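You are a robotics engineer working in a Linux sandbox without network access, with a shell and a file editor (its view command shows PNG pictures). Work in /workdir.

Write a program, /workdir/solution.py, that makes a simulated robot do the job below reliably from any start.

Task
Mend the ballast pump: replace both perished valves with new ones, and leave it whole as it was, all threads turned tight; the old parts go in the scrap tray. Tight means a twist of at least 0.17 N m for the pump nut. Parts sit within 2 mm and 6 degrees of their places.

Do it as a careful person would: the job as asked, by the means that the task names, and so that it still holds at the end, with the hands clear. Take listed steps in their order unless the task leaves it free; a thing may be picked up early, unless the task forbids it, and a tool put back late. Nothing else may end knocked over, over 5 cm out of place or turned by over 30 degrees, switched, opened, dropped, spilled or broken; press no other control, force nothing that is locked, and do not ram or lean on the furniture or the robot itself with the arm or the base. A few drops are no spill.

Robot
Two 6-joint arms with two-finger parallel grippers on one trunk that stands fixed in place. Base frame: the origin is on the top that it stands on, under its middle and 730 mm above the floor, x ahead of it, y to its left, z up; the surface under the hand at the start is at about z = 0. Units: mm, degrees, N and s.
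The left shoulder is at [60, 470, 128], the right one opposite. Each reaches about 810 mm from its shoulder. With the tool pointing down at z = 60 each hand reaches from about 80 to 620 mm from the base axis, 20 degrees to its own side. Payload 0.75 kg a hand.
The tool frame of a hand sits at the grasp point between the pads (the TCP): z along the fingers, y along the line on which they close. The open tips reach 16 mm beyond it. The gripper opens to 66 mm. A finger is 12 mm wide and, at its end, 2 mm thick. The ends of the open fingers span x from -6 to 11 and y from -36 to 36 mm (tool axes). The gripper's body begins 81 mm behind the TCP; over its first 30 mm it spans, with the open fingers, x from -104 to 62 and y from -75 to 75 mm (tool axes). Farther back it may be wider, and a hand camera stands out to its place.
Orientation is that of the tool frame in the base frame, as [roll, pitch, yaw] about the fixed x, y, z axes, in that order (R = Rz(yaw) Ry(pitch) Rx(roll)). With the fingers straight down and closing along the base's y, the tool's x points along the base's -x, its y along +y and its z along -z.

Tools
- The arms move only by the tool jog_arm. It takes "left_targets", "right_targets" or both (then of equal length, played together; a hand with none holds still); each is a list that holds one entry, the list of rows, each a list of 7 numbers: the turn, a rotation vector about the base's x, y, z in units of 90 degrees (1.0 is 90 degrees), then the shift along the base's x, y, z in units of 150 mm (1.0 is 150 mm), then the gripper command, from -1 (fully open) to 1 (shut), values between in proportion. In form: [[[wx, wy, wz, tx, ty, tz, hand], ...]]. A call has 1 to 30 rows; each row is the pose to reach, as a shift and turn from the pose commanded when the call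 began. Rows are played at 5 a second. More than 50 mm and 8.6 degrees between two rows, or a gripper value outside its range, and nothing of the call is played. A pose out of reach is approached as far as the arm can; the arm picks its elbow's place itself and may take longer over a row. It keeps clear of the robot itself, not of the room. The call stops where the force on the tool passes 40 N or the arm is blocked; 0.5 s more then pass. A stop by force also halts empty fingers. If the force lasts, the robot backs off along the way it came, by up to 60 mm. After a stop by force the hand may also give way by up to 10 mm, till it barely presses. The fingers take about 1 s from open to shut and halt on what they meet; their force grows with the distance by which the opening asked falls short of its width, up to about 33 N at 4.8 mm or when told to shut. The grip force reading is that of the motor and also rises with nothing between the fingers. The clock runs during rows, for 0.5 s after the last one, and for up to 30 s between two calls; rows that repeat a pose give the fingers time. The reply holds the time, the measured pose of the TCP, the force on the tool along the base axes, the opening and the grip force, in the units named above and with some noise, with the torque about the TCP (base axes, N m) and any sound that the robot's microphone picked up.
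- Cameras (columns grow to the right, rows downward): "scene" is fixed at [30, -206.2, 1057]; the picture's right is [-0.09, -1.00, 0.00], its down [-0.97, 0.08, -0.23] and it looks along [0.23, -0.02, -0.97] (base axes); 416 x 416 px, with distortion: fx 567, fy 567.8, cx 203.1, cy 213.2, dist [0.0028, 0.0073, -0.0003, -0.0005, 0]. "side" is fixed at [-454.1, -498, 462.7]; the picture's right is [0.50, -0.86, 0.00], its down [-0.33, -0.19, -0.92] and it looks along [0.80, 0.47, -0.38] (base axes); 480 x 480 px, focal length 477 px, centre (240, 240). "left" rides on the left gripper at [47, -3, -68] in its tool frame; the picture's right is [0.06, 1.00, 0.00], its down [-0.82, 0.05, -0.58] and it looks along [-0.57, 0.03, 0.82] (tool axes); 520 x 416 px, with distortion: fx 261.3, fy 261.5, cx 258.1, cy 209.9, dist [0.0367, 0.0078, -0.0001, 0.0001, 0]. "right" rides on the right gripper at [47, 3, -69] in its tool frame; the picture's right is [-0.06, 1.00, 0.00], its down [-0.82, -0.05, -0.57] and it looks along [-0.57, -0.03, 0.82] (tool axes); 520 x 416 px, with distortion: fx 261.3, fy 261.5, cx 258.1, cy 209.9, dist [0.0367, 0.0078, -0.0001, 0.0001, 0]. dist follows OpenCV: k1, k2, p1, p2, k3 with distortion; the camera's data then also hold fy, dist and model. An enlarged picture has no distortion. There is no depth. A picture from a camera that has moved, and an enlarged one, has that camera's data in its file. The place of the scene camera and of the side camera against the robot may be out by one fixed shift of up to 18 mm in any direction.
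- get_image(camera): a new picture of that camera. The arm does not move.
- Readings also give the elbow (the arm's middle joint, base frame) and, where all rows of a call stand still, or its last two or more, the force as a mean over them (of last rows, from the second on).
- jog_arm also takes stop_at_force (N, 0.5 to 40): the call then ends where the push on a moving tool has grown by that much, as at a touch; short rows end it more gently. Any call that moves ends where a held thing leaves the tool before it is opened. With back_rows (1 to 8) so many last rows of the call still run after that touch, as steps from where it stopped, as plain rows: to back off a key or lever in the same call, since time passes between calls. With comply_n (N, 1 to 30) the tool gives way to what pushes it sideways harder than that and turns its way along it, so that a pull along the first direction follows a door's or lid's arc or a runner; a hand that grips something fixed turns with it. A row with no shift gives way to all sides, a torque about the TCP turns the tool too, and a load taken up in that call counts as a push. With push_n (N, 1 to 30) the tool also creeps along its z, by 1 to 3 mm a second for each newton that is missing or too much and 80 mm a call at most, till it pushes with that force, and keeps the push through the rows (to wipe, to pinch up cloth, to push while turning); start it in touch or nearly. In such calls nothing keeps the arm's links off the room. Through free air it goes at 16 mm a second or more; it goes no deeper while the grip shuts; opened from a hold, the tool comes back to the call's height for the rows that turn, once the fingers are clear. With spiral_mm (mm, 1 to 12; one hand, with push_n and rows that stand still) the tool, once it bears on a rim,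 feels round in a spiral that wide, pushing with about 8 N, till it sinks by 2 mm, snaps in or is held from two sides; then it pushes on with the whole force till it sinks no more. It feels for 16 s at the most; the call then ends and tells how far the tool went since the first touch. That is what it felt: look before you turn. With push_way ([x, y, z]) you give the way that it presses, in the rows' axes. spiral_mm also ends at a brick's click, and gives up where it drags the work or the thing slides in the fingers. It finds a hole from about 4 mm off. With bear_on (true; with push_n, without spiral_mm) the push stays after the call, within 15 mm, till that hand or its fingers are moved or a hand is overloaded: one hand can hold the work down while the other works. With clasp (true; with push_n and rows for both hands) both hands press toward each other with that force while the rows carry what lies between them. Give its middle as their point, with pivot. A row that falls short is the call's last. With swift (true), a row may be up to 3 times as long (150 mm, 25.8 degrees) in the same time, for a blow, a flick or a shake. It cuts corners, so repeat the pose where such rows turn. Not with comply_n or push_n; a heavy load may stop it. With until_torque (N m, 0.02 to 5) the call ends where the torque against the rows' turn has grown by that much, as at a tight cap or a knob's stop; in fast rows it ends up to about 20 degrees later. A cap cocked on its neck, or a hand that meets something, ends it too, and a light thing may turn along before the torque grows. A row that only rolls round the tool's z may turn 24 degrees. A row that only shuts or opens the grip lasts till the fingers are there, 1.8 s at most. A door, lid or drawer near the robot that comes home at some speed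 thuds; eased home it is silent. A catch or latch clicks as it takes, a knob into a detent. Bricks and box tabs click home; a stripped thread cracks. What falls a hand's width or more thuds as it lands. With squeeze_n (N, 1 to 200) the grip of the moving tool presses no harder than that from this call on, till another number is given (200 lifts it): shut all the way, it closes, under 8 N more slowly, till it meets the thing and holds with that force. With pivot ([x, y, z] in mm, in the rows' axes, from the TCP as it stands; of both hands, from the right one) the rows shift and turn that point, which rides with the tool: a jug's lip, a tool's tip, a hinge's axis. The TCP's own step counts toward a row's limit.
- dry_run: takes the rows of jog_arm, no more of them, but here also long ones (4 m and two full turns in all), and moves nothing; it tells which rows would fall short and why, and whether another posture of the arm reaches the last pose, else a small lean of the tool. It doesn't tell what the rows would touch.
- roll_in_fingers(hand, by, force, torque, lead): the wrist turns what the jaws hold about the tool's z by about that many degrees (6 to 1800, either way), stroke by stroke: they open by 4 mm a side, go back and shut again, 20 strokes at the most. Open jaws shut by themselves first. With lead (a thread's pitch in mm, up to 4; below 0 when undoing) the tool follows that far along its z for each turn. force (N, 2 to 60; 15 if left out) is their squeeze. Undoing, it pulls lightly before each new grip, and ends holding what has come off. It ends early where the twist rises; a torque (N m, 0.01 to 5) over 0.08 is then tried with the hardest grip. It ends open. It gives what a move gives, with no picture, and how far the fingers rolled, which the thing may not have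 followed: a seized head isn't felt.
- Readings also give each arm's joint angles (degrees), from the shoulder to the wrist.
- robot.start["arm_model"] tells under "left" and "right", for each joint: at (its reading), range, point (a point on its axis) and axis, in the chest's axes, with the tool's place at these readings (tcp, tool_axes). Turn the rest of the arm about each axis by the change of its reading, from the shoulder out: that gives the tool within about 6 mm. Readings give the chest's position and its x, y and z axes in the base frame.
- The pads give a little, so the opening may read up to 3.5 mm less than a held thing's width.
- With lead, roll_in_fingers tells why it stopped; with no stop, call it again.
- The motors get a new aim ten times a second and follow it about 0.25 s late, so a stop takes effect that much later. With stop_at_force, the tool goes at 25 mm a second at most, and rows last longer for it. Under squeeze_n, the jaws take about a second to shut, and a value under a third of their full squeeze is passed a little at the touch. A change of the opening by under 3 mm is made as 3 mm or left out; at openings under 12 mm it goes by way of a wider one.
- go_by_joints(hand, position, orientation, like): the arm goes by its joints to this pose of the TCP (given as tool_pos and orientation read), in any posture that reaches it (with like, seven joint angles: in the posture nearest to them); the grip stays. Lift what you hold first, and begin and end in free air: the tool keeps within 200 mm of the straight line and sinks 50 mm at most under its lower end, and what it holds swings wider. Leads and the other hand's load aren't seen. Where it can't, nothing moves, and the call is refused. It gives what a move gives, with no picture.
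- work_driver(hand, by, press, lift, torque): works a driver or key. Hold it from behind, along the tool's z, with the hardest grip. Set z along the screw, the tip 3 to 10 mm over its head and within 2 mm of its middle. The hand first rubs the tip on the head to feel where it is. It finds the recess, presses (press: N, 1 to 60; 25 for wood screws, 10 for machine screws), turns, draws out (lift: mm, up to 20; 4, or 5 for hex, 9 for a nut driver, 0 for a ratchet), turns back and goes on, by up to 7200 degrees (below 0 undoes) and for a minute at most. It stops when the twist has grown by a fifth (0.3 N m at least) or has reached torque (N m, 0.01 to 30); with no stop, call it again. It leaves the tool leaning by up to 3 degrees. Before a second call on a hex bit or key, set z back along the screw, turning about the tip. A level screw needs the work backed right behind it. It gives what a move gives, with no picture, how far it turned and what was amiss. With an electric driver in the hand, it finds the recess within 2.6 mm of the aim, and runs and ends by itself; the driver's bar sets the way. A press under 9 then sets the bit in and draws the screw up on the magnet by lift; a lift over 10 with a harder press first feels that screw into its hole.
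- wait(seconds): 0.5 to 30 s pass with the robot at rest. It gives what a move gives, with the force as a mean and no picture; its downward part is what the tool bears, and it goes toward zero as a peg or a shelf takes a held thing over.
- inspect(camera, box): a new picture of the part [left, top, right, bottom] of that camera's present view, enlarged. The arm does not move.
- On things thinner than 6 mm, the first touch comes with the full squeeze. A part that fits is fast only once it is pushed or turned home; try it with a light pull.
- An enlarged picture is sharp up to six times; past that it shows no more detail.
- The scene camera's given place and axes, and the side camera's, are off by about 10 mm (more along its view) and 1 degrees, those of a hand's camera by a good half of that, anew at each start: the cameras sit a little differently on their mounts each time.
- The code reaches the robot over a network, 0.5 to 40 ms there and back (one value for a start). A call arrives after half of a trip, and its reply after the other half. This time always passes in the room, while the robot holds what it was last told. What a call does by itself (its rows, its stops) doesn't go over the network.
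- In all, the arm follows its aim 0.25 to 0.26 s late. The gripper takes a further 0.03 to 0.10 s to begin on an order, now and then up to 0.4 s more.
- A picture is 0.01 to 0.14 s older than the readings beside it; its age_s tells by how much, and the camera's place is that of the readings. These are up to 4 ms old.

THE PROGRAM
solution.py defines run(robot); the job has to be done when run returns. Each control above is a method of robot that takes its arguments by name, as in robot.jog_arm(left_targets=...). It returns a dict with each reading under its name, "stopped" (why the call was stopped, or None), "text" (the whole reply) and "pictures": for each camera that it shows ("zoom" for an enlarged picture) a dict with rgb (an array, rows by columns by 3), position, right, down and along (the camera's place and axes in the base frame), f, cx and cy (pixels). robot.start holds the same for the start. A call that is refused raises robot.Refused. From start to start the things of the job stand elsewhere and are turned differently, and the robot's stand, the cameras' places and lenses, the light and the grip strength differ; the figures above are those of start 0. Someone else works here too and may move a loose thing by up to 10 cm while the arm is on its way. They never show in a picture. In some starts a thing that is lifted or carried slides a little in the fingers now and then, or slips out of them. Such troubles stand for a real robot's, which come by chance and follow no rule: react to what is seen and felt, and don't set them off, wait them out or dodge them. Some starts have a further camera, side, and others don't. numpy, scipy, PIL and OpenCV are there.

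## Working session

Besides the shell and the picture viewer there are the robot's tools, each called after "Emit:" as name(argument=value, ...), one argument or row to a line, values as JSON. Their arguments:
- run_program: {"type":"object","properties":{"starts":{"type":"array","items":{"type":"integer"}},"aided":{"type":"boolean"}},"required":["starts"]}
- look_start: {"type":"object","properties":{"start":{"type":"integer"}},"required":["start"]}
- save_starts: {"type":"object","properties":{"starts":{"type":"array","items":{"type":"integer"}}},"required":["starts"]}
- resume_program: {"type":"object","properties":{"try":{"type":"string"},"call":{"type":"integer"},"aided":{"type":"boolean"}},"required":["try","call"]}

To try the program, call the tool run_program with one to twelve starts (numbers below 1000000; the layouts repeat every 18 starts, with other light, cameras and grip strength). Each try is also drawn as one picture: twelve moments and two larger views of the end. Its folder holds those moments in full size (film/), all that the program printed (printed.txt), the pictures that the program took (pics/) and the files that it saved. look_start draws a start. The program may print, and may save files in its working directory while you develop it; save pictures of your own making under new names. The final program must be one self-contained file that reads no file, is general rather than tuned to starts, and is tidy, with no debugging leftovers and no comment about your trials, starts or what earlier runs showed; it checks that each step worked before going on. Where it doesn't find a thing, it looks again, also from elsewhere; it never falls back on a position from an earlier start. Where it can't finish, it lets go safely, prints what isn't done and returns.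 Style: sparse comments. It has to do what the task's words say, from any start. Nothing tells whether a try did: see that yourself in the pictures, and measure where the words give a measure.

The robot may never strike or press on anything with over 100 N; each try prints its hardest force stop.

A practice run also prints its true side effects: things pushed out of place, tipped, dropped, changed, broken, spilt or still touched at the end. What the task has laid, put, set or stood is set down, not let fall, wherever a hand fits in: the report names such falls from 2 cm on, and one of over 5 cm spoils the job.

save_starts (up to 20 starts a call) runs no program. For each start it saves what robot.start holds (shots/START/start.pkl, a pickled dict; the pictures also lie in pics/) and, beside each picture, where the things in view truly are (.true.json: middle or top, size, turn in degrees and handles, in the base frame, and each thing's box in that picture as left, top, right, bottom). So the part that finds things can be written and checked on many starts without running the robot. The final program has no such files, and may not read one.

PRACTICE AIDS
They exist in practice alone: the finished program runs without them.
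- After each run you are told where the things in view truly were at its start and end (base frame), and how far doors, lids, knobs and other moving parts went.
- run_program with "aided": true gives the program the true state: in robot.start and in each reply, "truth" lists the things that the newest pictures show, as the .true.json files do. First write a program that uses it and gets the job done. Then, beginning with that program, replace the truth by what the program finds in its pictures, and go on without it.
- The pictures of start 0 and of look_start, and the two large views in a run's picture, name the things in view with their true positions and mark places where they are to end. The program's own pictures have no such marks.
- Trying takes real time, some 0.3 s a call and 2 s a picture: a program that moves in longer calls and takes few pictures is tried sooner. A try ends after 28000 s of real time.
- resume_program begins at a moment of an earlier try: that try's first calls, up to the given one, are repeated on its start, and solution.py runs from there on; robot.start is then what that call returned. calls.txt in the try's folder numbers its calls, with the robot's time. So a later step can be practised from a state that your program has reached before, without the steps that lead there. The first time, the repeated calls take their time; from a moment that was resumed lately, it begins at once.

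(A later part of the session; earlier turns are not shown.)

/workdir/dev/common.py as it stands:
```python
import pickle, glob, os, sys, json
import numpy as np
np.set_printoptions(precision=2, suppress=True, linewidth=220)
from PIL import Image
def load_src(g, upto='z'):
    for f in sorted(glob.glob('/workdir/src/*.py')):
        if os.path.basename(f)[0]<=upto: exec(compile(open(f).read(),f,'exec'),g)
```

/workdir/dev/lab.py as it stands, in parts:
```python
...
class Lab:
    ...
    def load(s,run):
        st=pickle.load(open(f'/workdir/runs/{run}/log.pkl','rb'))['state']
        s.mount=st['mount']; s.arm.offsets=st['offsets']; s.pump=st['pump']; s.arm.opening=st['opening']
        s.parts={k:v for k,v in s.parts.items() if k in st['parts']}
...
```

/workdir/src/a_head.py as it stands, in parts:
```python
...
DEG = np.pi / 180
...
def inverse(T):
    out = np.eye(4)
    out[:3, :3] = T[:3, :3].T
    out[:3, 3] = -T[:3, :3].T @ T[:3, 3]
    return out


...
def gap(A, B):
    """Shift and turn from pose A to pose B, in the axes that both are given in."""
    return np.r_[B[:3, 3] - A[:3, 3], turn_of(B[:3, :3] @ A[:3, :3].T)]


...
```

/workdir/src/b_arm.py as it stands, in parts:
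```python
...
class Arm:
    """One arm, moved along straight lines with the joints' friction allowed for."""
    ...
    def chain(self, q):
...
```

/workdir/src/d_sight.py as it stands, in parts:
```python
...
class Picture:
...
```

View /tmp/o.png

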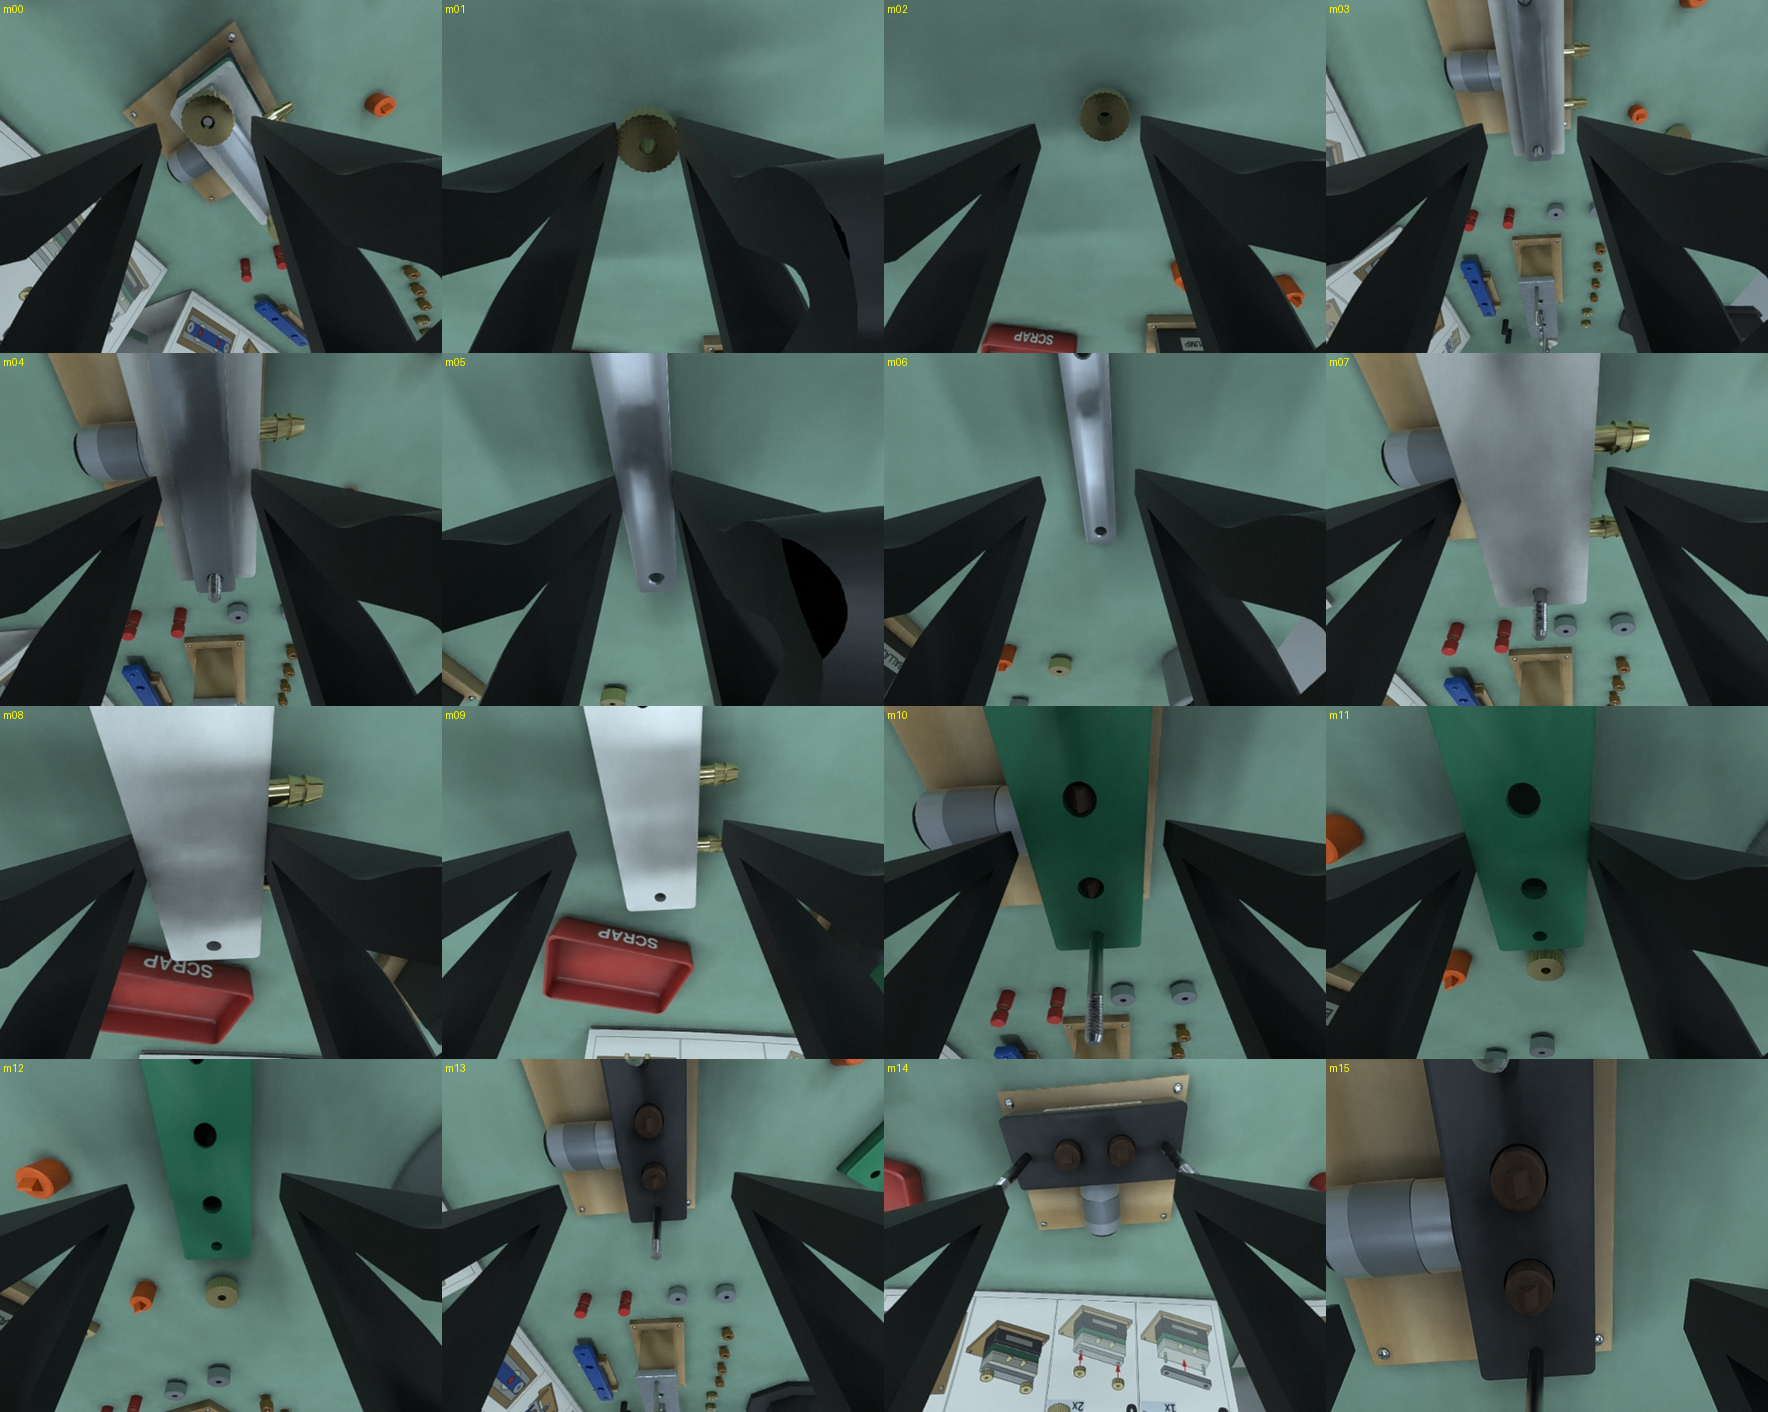

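```bash
cd /workdir && grep -n "park z\|^up\|^at \|^grip\|^pull" runs/010_start12/printed.txt | cut -c1-170 | head -70; cat > /tmp/t.py <<'E'
import sys; sys.path.insert(0,'/workdir/dev')
from common import *
load_src(globals(),'d')
D=pickle.load(open('runs/010_start12/log.pkl','rb')); L=D['log']; st=D['state']
S=pickle.load(open('shots/12/start.pkl','rb'))
class R: start=S
a=Arm(R,'right'); nom=inverse(a.pose)@Picture(S['pictures']['right']).camera
for l in L[:30]:
    p=Picture(l['pic']); d=gap(a.chain(l['q'])[0]@nom,p.camera); print(l['tag'],d[:3],d[3:]/DEG,p.focal,p.centre,p.size)
print({k:v for k,v in L[16]['pic'].items() if k!='rgb'})
print({k:v for k,v in L[15]['pic'].items() if k!='rgb'})
print(L[41]['truth'])
E
python3 /tmp/t.py
```

```text
31:pull p [  0.96 -44.59 125.04] tilt [0.65 0.35] yaw 33.3 F [ 2.4  3.7 -3. ] M [ 0.04 -0.08 -0.06] w 23.0 33.2 t 126.5 
32:park z 23.258356552889893 24 [0.1 1.6 3.6]
33:park z 22.57314984109354 20 [ 0.3 -1.4 20. ]
34:park z 21.560393229471572 17 [ 0.1 -4.8 24.6]
59:pull p [ -0.34  43.16 126.23] tilt [ 0.17 -0.12] yaw 39.2 F [ 0.8  1.4 -4.7] M [ 0.17 -0.14 -0.01] w 23.0 33.2 t 257.1 
60:park z 25.000334103798565 24 [1.1 1.6 3.6]
61:park z 18.679319646668375 20 [1.  2.3 3.3]
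62:park z 17.781923944576903 17 [-0.3  1.6 11.9]
63:at p [ 0.12  2.34 97.11] tilt [-0.08 -0.25] yaw -90.1 F [-1.8 -2.5 -4.1] M [ 0.16 -0.14  0.05] w 35.9 0.2 t 289.9 
64:grip p [ 0.25  2.58 97.61] tilt [-0.03 -0.19] yaw -90.1 F [0.8 3.1 0.6] M [-0.11  0.11 -0.01] w 18.7 33.0 t 291.5 
65:up p [ -0.74   2.53 102.13] tilt [-0.4  -0.48] yaw -90.0 F [ 1.1  0.2 -5.9] M [ 0.17 -0.19 -0.06] w 18.7 32.9 t 293.0 
66:up p [  0.13   4.49 121.26] tilt [0.05 0.24] yaw -90.0 F [ 3.   3.8 -1.2] M [-0.17  0.12  0.03] w 18.7 32.6 t 295.0 
67:up p [  0.31   3.04 127.28] tilt [-0.11  0.04] yaw -90.0 F [-0.7 -0.4 -4.2] M [ 0.2  -0.1  -0.03] w 18.7 33.1 t 296.3 
68:up p [  0.16   3.16 138.07] tilt [-0.13  0.02] yaw -89.9 F [-0.2 -0.2 -5.1] M [ 0.2  -0.11  0.05] w 18.7 32.9 t 297.8 
69:up p [  0.19   3.07 148.48] tilt [ 0.05 -0.08] yaw -89.9 F [ 0.8 -0.4 -4.2] M [ 0.22 -0.12 -0.01] w 18.7 32.7 t 299.4 
70:up p [ -0.39   3.73 158.64] tilt [ 0.1  -0.02] yaw -89.9 F [ 0.1  0.1 -6.5] M [ 0.23 -0.12  0.01] w 18.7 33.1 t 300.9 
71:up p [ -0.45   3.36 168.84] tilt [-0.04 -0.25] yaw -90.2 F [-1.5  0.2 -4.6] M [ 0.21 -0.09  0.01] w 18.7 33.3 t 302.4 
72:park z 21.782290685714713 22 [-0.7 -0.2  3.7]
73:park z 17.124470541149606 18 [ 0.3 -0.6  4.9]
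74:park z 16.662052192871187 15 [-3.1 -2.3 20.3]
75:at p [ 0.03  2.79 79.87] tilt [ 0.3  -0.07] yaw -90.0 F [0.5 0.2 3. ] M [-0.21  0.17  0.  ] w 57.7 0.0 t 328.5 
76:grip p [ 0.24  2.62 79.67] tilt [ 0.35 -0.07] yaw -89.9 F [-0.2 -0.5  8.9] M [-0.29 -0.02 -0.04] w 41.3 32.5 t 330.0 
77:up p [-0.05  3.09 86.47] tilt [-0.23 -0.35] yaw -89.9 F [-0.2 -0.6 -5.1] M [ 0.13 -0.14 -0.01] w 41.3 33.1 t 331.6 
78:up p [-0.13  3.09 97.09] tilt [-0.38 -0.45] yaw -90.1 F [-0.1 -0.5 -5.2] M [ 0.16 -0.18  0.03] w 41.3 32.7 t 333.3 
79:up p [  0.29   2.83 110.35] tilt [0.06 0.07] yaw -90.0 F [ 0.1  0.7 -6.5] M [ 0.15 -0.07  0.02] w 41.3 32.9 t 335.1 
80:up p [ -0.09   3.29 119.82] tilt [ 0.08 -0.05] yaw -90.0 F [ 0.2 -1.3 -5.7] M [ 0.15 -0.07  0.02] w 41.3 32.6 t 336.6 
81:up p [  0.03   4.16 130.29] tilt [0.14 0.18] yaw -90.0 F [-0.1 -0.8 -5.1] M [ 0.18 -0.16 -0.02] w 41.3 32.8 t 338.1 
82:up p [  0.36   3.51 140.4 ] tilt [0.12 0.12] yaw -89.9 F [-0.4 -0.8 -6. ] M [ 0.2  -0.16 -0.03] w 41.3 33.2 t 339.7 
83:up p [  0.36   3.06 150.22] tilt [0.13 0.14] yaw -90.0 F [ 0.3 -0.2 -5.7] M [ 0.15 -0.21  0.02] w 41.3 32.6 t 341.2 
84:park z 24.971625331085335 25 [1.  2.  2.9]
85:park z 20.956145482950802 21 [ 1.5  1.4 12.2]
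86:park z 20.756677754229855 18 [-0.2 -0.5 21.6]
87:at p [-0.01  3.01 63.44] tilt [-0.1  -0.17] yaw -89.7 F [-1.2 -1.1  2.8] M [ 0.02  0.   -0.01] w 58.1 0.0 t 371.1 
88:grip p [ 0.3   2.72 63.23] tilt [-0.   -0.22] yaw -89.7 F [ 3.5  4.6 13. ] M [-0.55  0.34  0.02] w 41.3 32.6 t 372.6 
89:up p [-0.09  2.64 67.36] tilt [-0.34 -0.54] yaw -89.8 F [ 0.5 -0.3 -5. ] M [ 0.2  -0.2   0.11] w 41.3 32.8 t 374.2 
90:up p [ 0.11  2.8  84.82] tilt [-0.15 -0.08] yaw -90.2 F [ 1.3  0.  -5. ] M [ 0.2  -0.15  0.06] w 41.3 32.7 t 376.1 
91:up p [-0.06  3.17 94.18] tilt [-0.1   0.17] yaw -90.1 F [ 0.3 -0.7 -5.2] M [ 0.17 -0.18  0.03] w 41.3 32.7 t 377.7 
92:up p [  0.28   3.64 104.66] tilt [0.18 0.18] yaw -90.1 F [ 1.8  0.6 -4.9] M [ 0.18 -0.1   0.02] w 41.3 32.5 t 379.2 
93:up p [  0.3    3.61 115.55] tilt [0.23 0.1 ] yaw -90.1 F [ 0.5 -0.7 -5.3] M [ 0.25 -0.13  0.04] w 41.3 32.6 t 380.7 
94:up p [ -0.58   3.37 124.38] tilt [-0.18  0.03] yaw -90.0 F [ 0.7  0.3 -6. ] M [ 0.15 -0.13  0.03] w 41.3 32.7 t 382.3 
95:up p [  0.32   3.23 133.56] tilt [-0.03  0.05] yaw -90.1 F [-0.8 -0.3 -5.3] M [ 0.21 -0.1   0.02] w 41.3 32.8 t 383.8 
96:park z 23.405167659137476 23 [-0.5  1.6  2.7]
97:park z 18.440137415859198 19 [0.2 1.3 2.5]
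98:park z 17.428040487329127 16 [-1.2 -9.1  6.9]
f [-0.13  0.36 -0.16] [-0.01 -0.04 -0.04] [261.3 261.5] [258.1 209.9] [520 416]
f [-0.07  0.25 -0.01] [-0.03 -0.04 -0.04] [261.3 261.5] [258.1 209.9] [520 416]
f [0.4  0.06 0.14] [-0.05  0.02 -0.07] [261.3 261.5] [258.1 209.9] [520 416]
c0 [0.29 0.11 0.05] [-0.04  0.01 -0.05] [261.3 261.5] [258.1 209.9] [520 416]
c [-0.09  0.25 -0.03] [ 0.06 -0.02  0.02] [261.3 261.5] [258.1 209.9] [520 416]
c [ 0.48 -0.25 -0.16] [-0.03 -0.01 -0.06] [261.3 261.5] [258.1 209.9] [520 416]
c [ 0.66 -0.07  0.29] [-0.16 -0.12 -0.04] [261.3 261.5] [258.1 209.9] [520 416]
over [ 0.45 -0.07  0.07] [-0.06 -0.07 -0.08] [261.3 261.5] [258.1 209.9] [520 416]
off [ 0.27  0.79 -0.02] [ 0.04 -0.24  0.01] [261.3 261.5] [258.1 209.9] [520 416]
held [-0.07 -0.12 -0.1 ] [ 0.01 -0.   -0.04] [261.3 261.5] [258.1 209.9] [520 416]
parked [0.39 0.15 0.27] [-0.02 -0.02  0.  ] [261.3 261.5] [258.1 209.9] [520 416]
over [ 0.32  0.03 -0.14] [-0.11 -0.04 -0.05] [261.3 261.5] [258.1 209.9] [520 416]
off [ 0.44  0.69 -0.  ] [ 0.07 -0.2  -0.07] [261.3 261.5] [258.1 209.9] [520 416]
held [ 0.63  0.08 -0.07] [-0.1  -0.05 -0.07] [261.3 261.5] [258.1 209.9] [520 416]
parked [ 0.33  0.25 -0.22] [-0.1  -0.05 -0.05] [261.3 261.5] [258.1 209.9] [520 416]
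over [ 1.02  0.22 -0.16] [-0.12 -0.14 -0.02] [261.3 261.5] [258.1 209.9] [520 416]
zoom [ 1.02  0.22 -0.16] [-0.12 -0.13 -0.01] [527.5 527.5] [256.1 413.5] [520 417]
near [ 0.56 -0.03  0.24] [-0.14 -0.1  -0.05] [261.3 261.5] [258.1 209.9] [520 416]
at [0.49 0.15 0.01] [-0.13 -0.09 -0.03] [261.3 261.5] [258.1 209.9] [520 416]
grip [ 0.52  0.08 -0.04] [-0.12 -0.1  -0.04] [261.3 261.5] [258.1 209.9] [520 416]
up [ 0.61 -0.09  0.02] [-0.11 -0.12 -0.04] [261.3 261.5] [258.1 209.9] [520 416]
held [ 0.76 -0.34  0.03] [-0.17 -0.13 -0.04] [261.3 261.5] [258.1 209.9] [520 416]
parked [0.5  0.21 0.07] [-0.16 -0.11 -0.  ] [261.3 261.5] [258.1 209.9] [520 416]
over [0.71 0.15 0.09] [-0.11 -0.14 -0.03] [261.3 261.5] [258.1 209.9] [520 416]
zoom [0.71 0.15 0.09] [-0.11 -0.14 -0.03] [527.5 527.5] [256.1 413.5] [520 417]
near [0.45 0.02 0.07] [-0.16 -0.12 -0.04] [261.3 261.5] [258.1 209.9] [520 416]
at [ 0.56  0.06 -0.13] [-0.13 -0.09 -0.06] [261.3 261.5] [258.1 209.9] [520 416]
grip [ 0.52  0.13 -0.13] [-0.18 -0.11  0.  ] [261.3 261.5] [258.1 209.9] [520 416]
up [ 0.35  0.19 -0.1 ] [-0.09 -0.11 -0.05] [261.3 261.5] [258.1 209.9] [520 416]
held [ 0.13 -0.15  0.1 ] [-0.01 -0.01 -0.05] [261.3 261.5] [258.1 209.9] [520 416]
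{'position': array([ 314.5, -143. ,  241.6]), 'right': array([-1.  ,  0.07,  0.  ]), 'down': array([0.05, 0.8 , 0.59]), 'along': array([ 0.04,  0.59, -0.81]), 'f': 527.5, 'cx': 256.1, 'cy': 413.5, 'age_s': 0.037}
{'position': array([ 314.5, -143. ,  241.6]), 'right': array([-1.  ,  0.07,  0.  ]), 'down': array([0.05, 0.8 , 0.59]), 'along': array([ 0.04,  0.59, -0.81]), 'f': 261.3, 'cx': 258.1, 'cy': 209.9, 'fy': 261.5, 'dist': array([ 0.04,  0.01, -0.  ,  0.  ,  0.  ]), 'model': 'radial', 'age_s': 0.047}
[{'name': 'new valve', 'centre': [190.0, -140.0, 12.0], 'size': [16.0, 16.0, 23.0], 'yaw': -37.0, 'tilt': 0, 'foot_top_z': [0.0, 23.0]}, {'name': 'new valve', 'centre': [216.0, -46.0, 12.0], 'size': [16.0, 16.0, 23.0], 'yaw': -177.0, 'tilt': 0, 'foot_top_z': [0.0, 23.0]}, {'name': 'valve plate', 'centre': [118.0, -96.0, 7.0], 'size': [110.0, 42.0, 14.0], 'yaw': -120.0, 'tilt': 0, 'foot_top_z': [0.0, 14.0]}, {'name': 'pump head', 'centre': [221.0, -264.0, 11.0], 'size': [110.0, 59.0, 22.0], 'yaw': 179.0, 'tilt': 0, 'foot_top_z': [0.0, 22.0]}, {'name': 'clamp bar', 'centre': [104.0, -245.0, 5.0], 'size': [110.0, 20.0, 9.0], 'yaw': -90.0, 'tilt': 0, 'foot_top_z': [0.0, 9.0]}, {'name': 'pump nut', 'centre': [165.0, -15.0, 7.0], 'size': [25.0, 25.0, 13.0], 'yaw': 120.0, 'tilt': 0, 'foot_top_z': [0.0, 13.0]}, {'name': 'pump nut', 'centre': [45.0, -195.0, 7.0], 'size': [25.0, 25.0, 13.0], 'yaw': 78.0, 'tilt': 0, 'foot_top_z': [0.0, 13.0]}, {'name': 'perished valve', 'centre': [320.0, -83.0, 50.0], 'size': [16.0, 16.0, 23.0], 'yaw': -90.0, 'tilt': 0, 'foot_top_z': [38.0, 61.0]}, {'name': 'perished valve', 'centre': [320.0, -117.0, 50.0], 'size': [16.0, 16.0, 23.0], 'yaw': -90.0, 'tilt': 0, 'foot_top_z': [38.0, 61.0]}, {'name': 'scrap tray', 'top': [351.0, -317.0, 4.0], 'size': [96.0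, 72.0], 'yaw': 67.0}, {'name': 'gearbox nut', 'centre': [307.0, 95.0, 7.0], 'size': [25.0, 25.0, 13.0], 'yaw': -90.0, 'tilt': 0, 'foot_top_z': [0.0, 13.0]}, {'name': 'large gear', 'centre': [340.0, 446.0, 38.0], 'size': [45.0, 45.0, 64.0], 'yaw': -90.0, 'tilt': 0, 'foot_top_z': [6.0, 70.0]}, {'name': 'drive joint', 'centre': [375.0, 95.0, 15.0], 'size': [15.0, 15.0, 30.0], 'yaw': -90.0, 'tilt': 0, 'foot_top_z': [0.0, 30.0]}, {'name': 'large gear', 'centre': [340.0, 524.0, 38.0], 'size': [45.0, 45.0, 64.0], 'yaw': -90.0, 'tilt': 0, 'foot_top_z': [6.0, 70.0]}, {'name': 'gearbox nut', 'centre': [245.0, 95.0, 7.0], 'size': [25.0, 25.0, 13.0], 'yaw': -90.0, 'tilt': 0, 'foot_top_z': [0.0, 13.0]}, {'name': 'gear holder', 'centre': [340.0, 485.0, 10.0], 'size': [136.0, 48.0, 20.0], 'yaw': -90.0, 'tilt': 0, 'foot_top_z': [0.0, 20.0]}]
```

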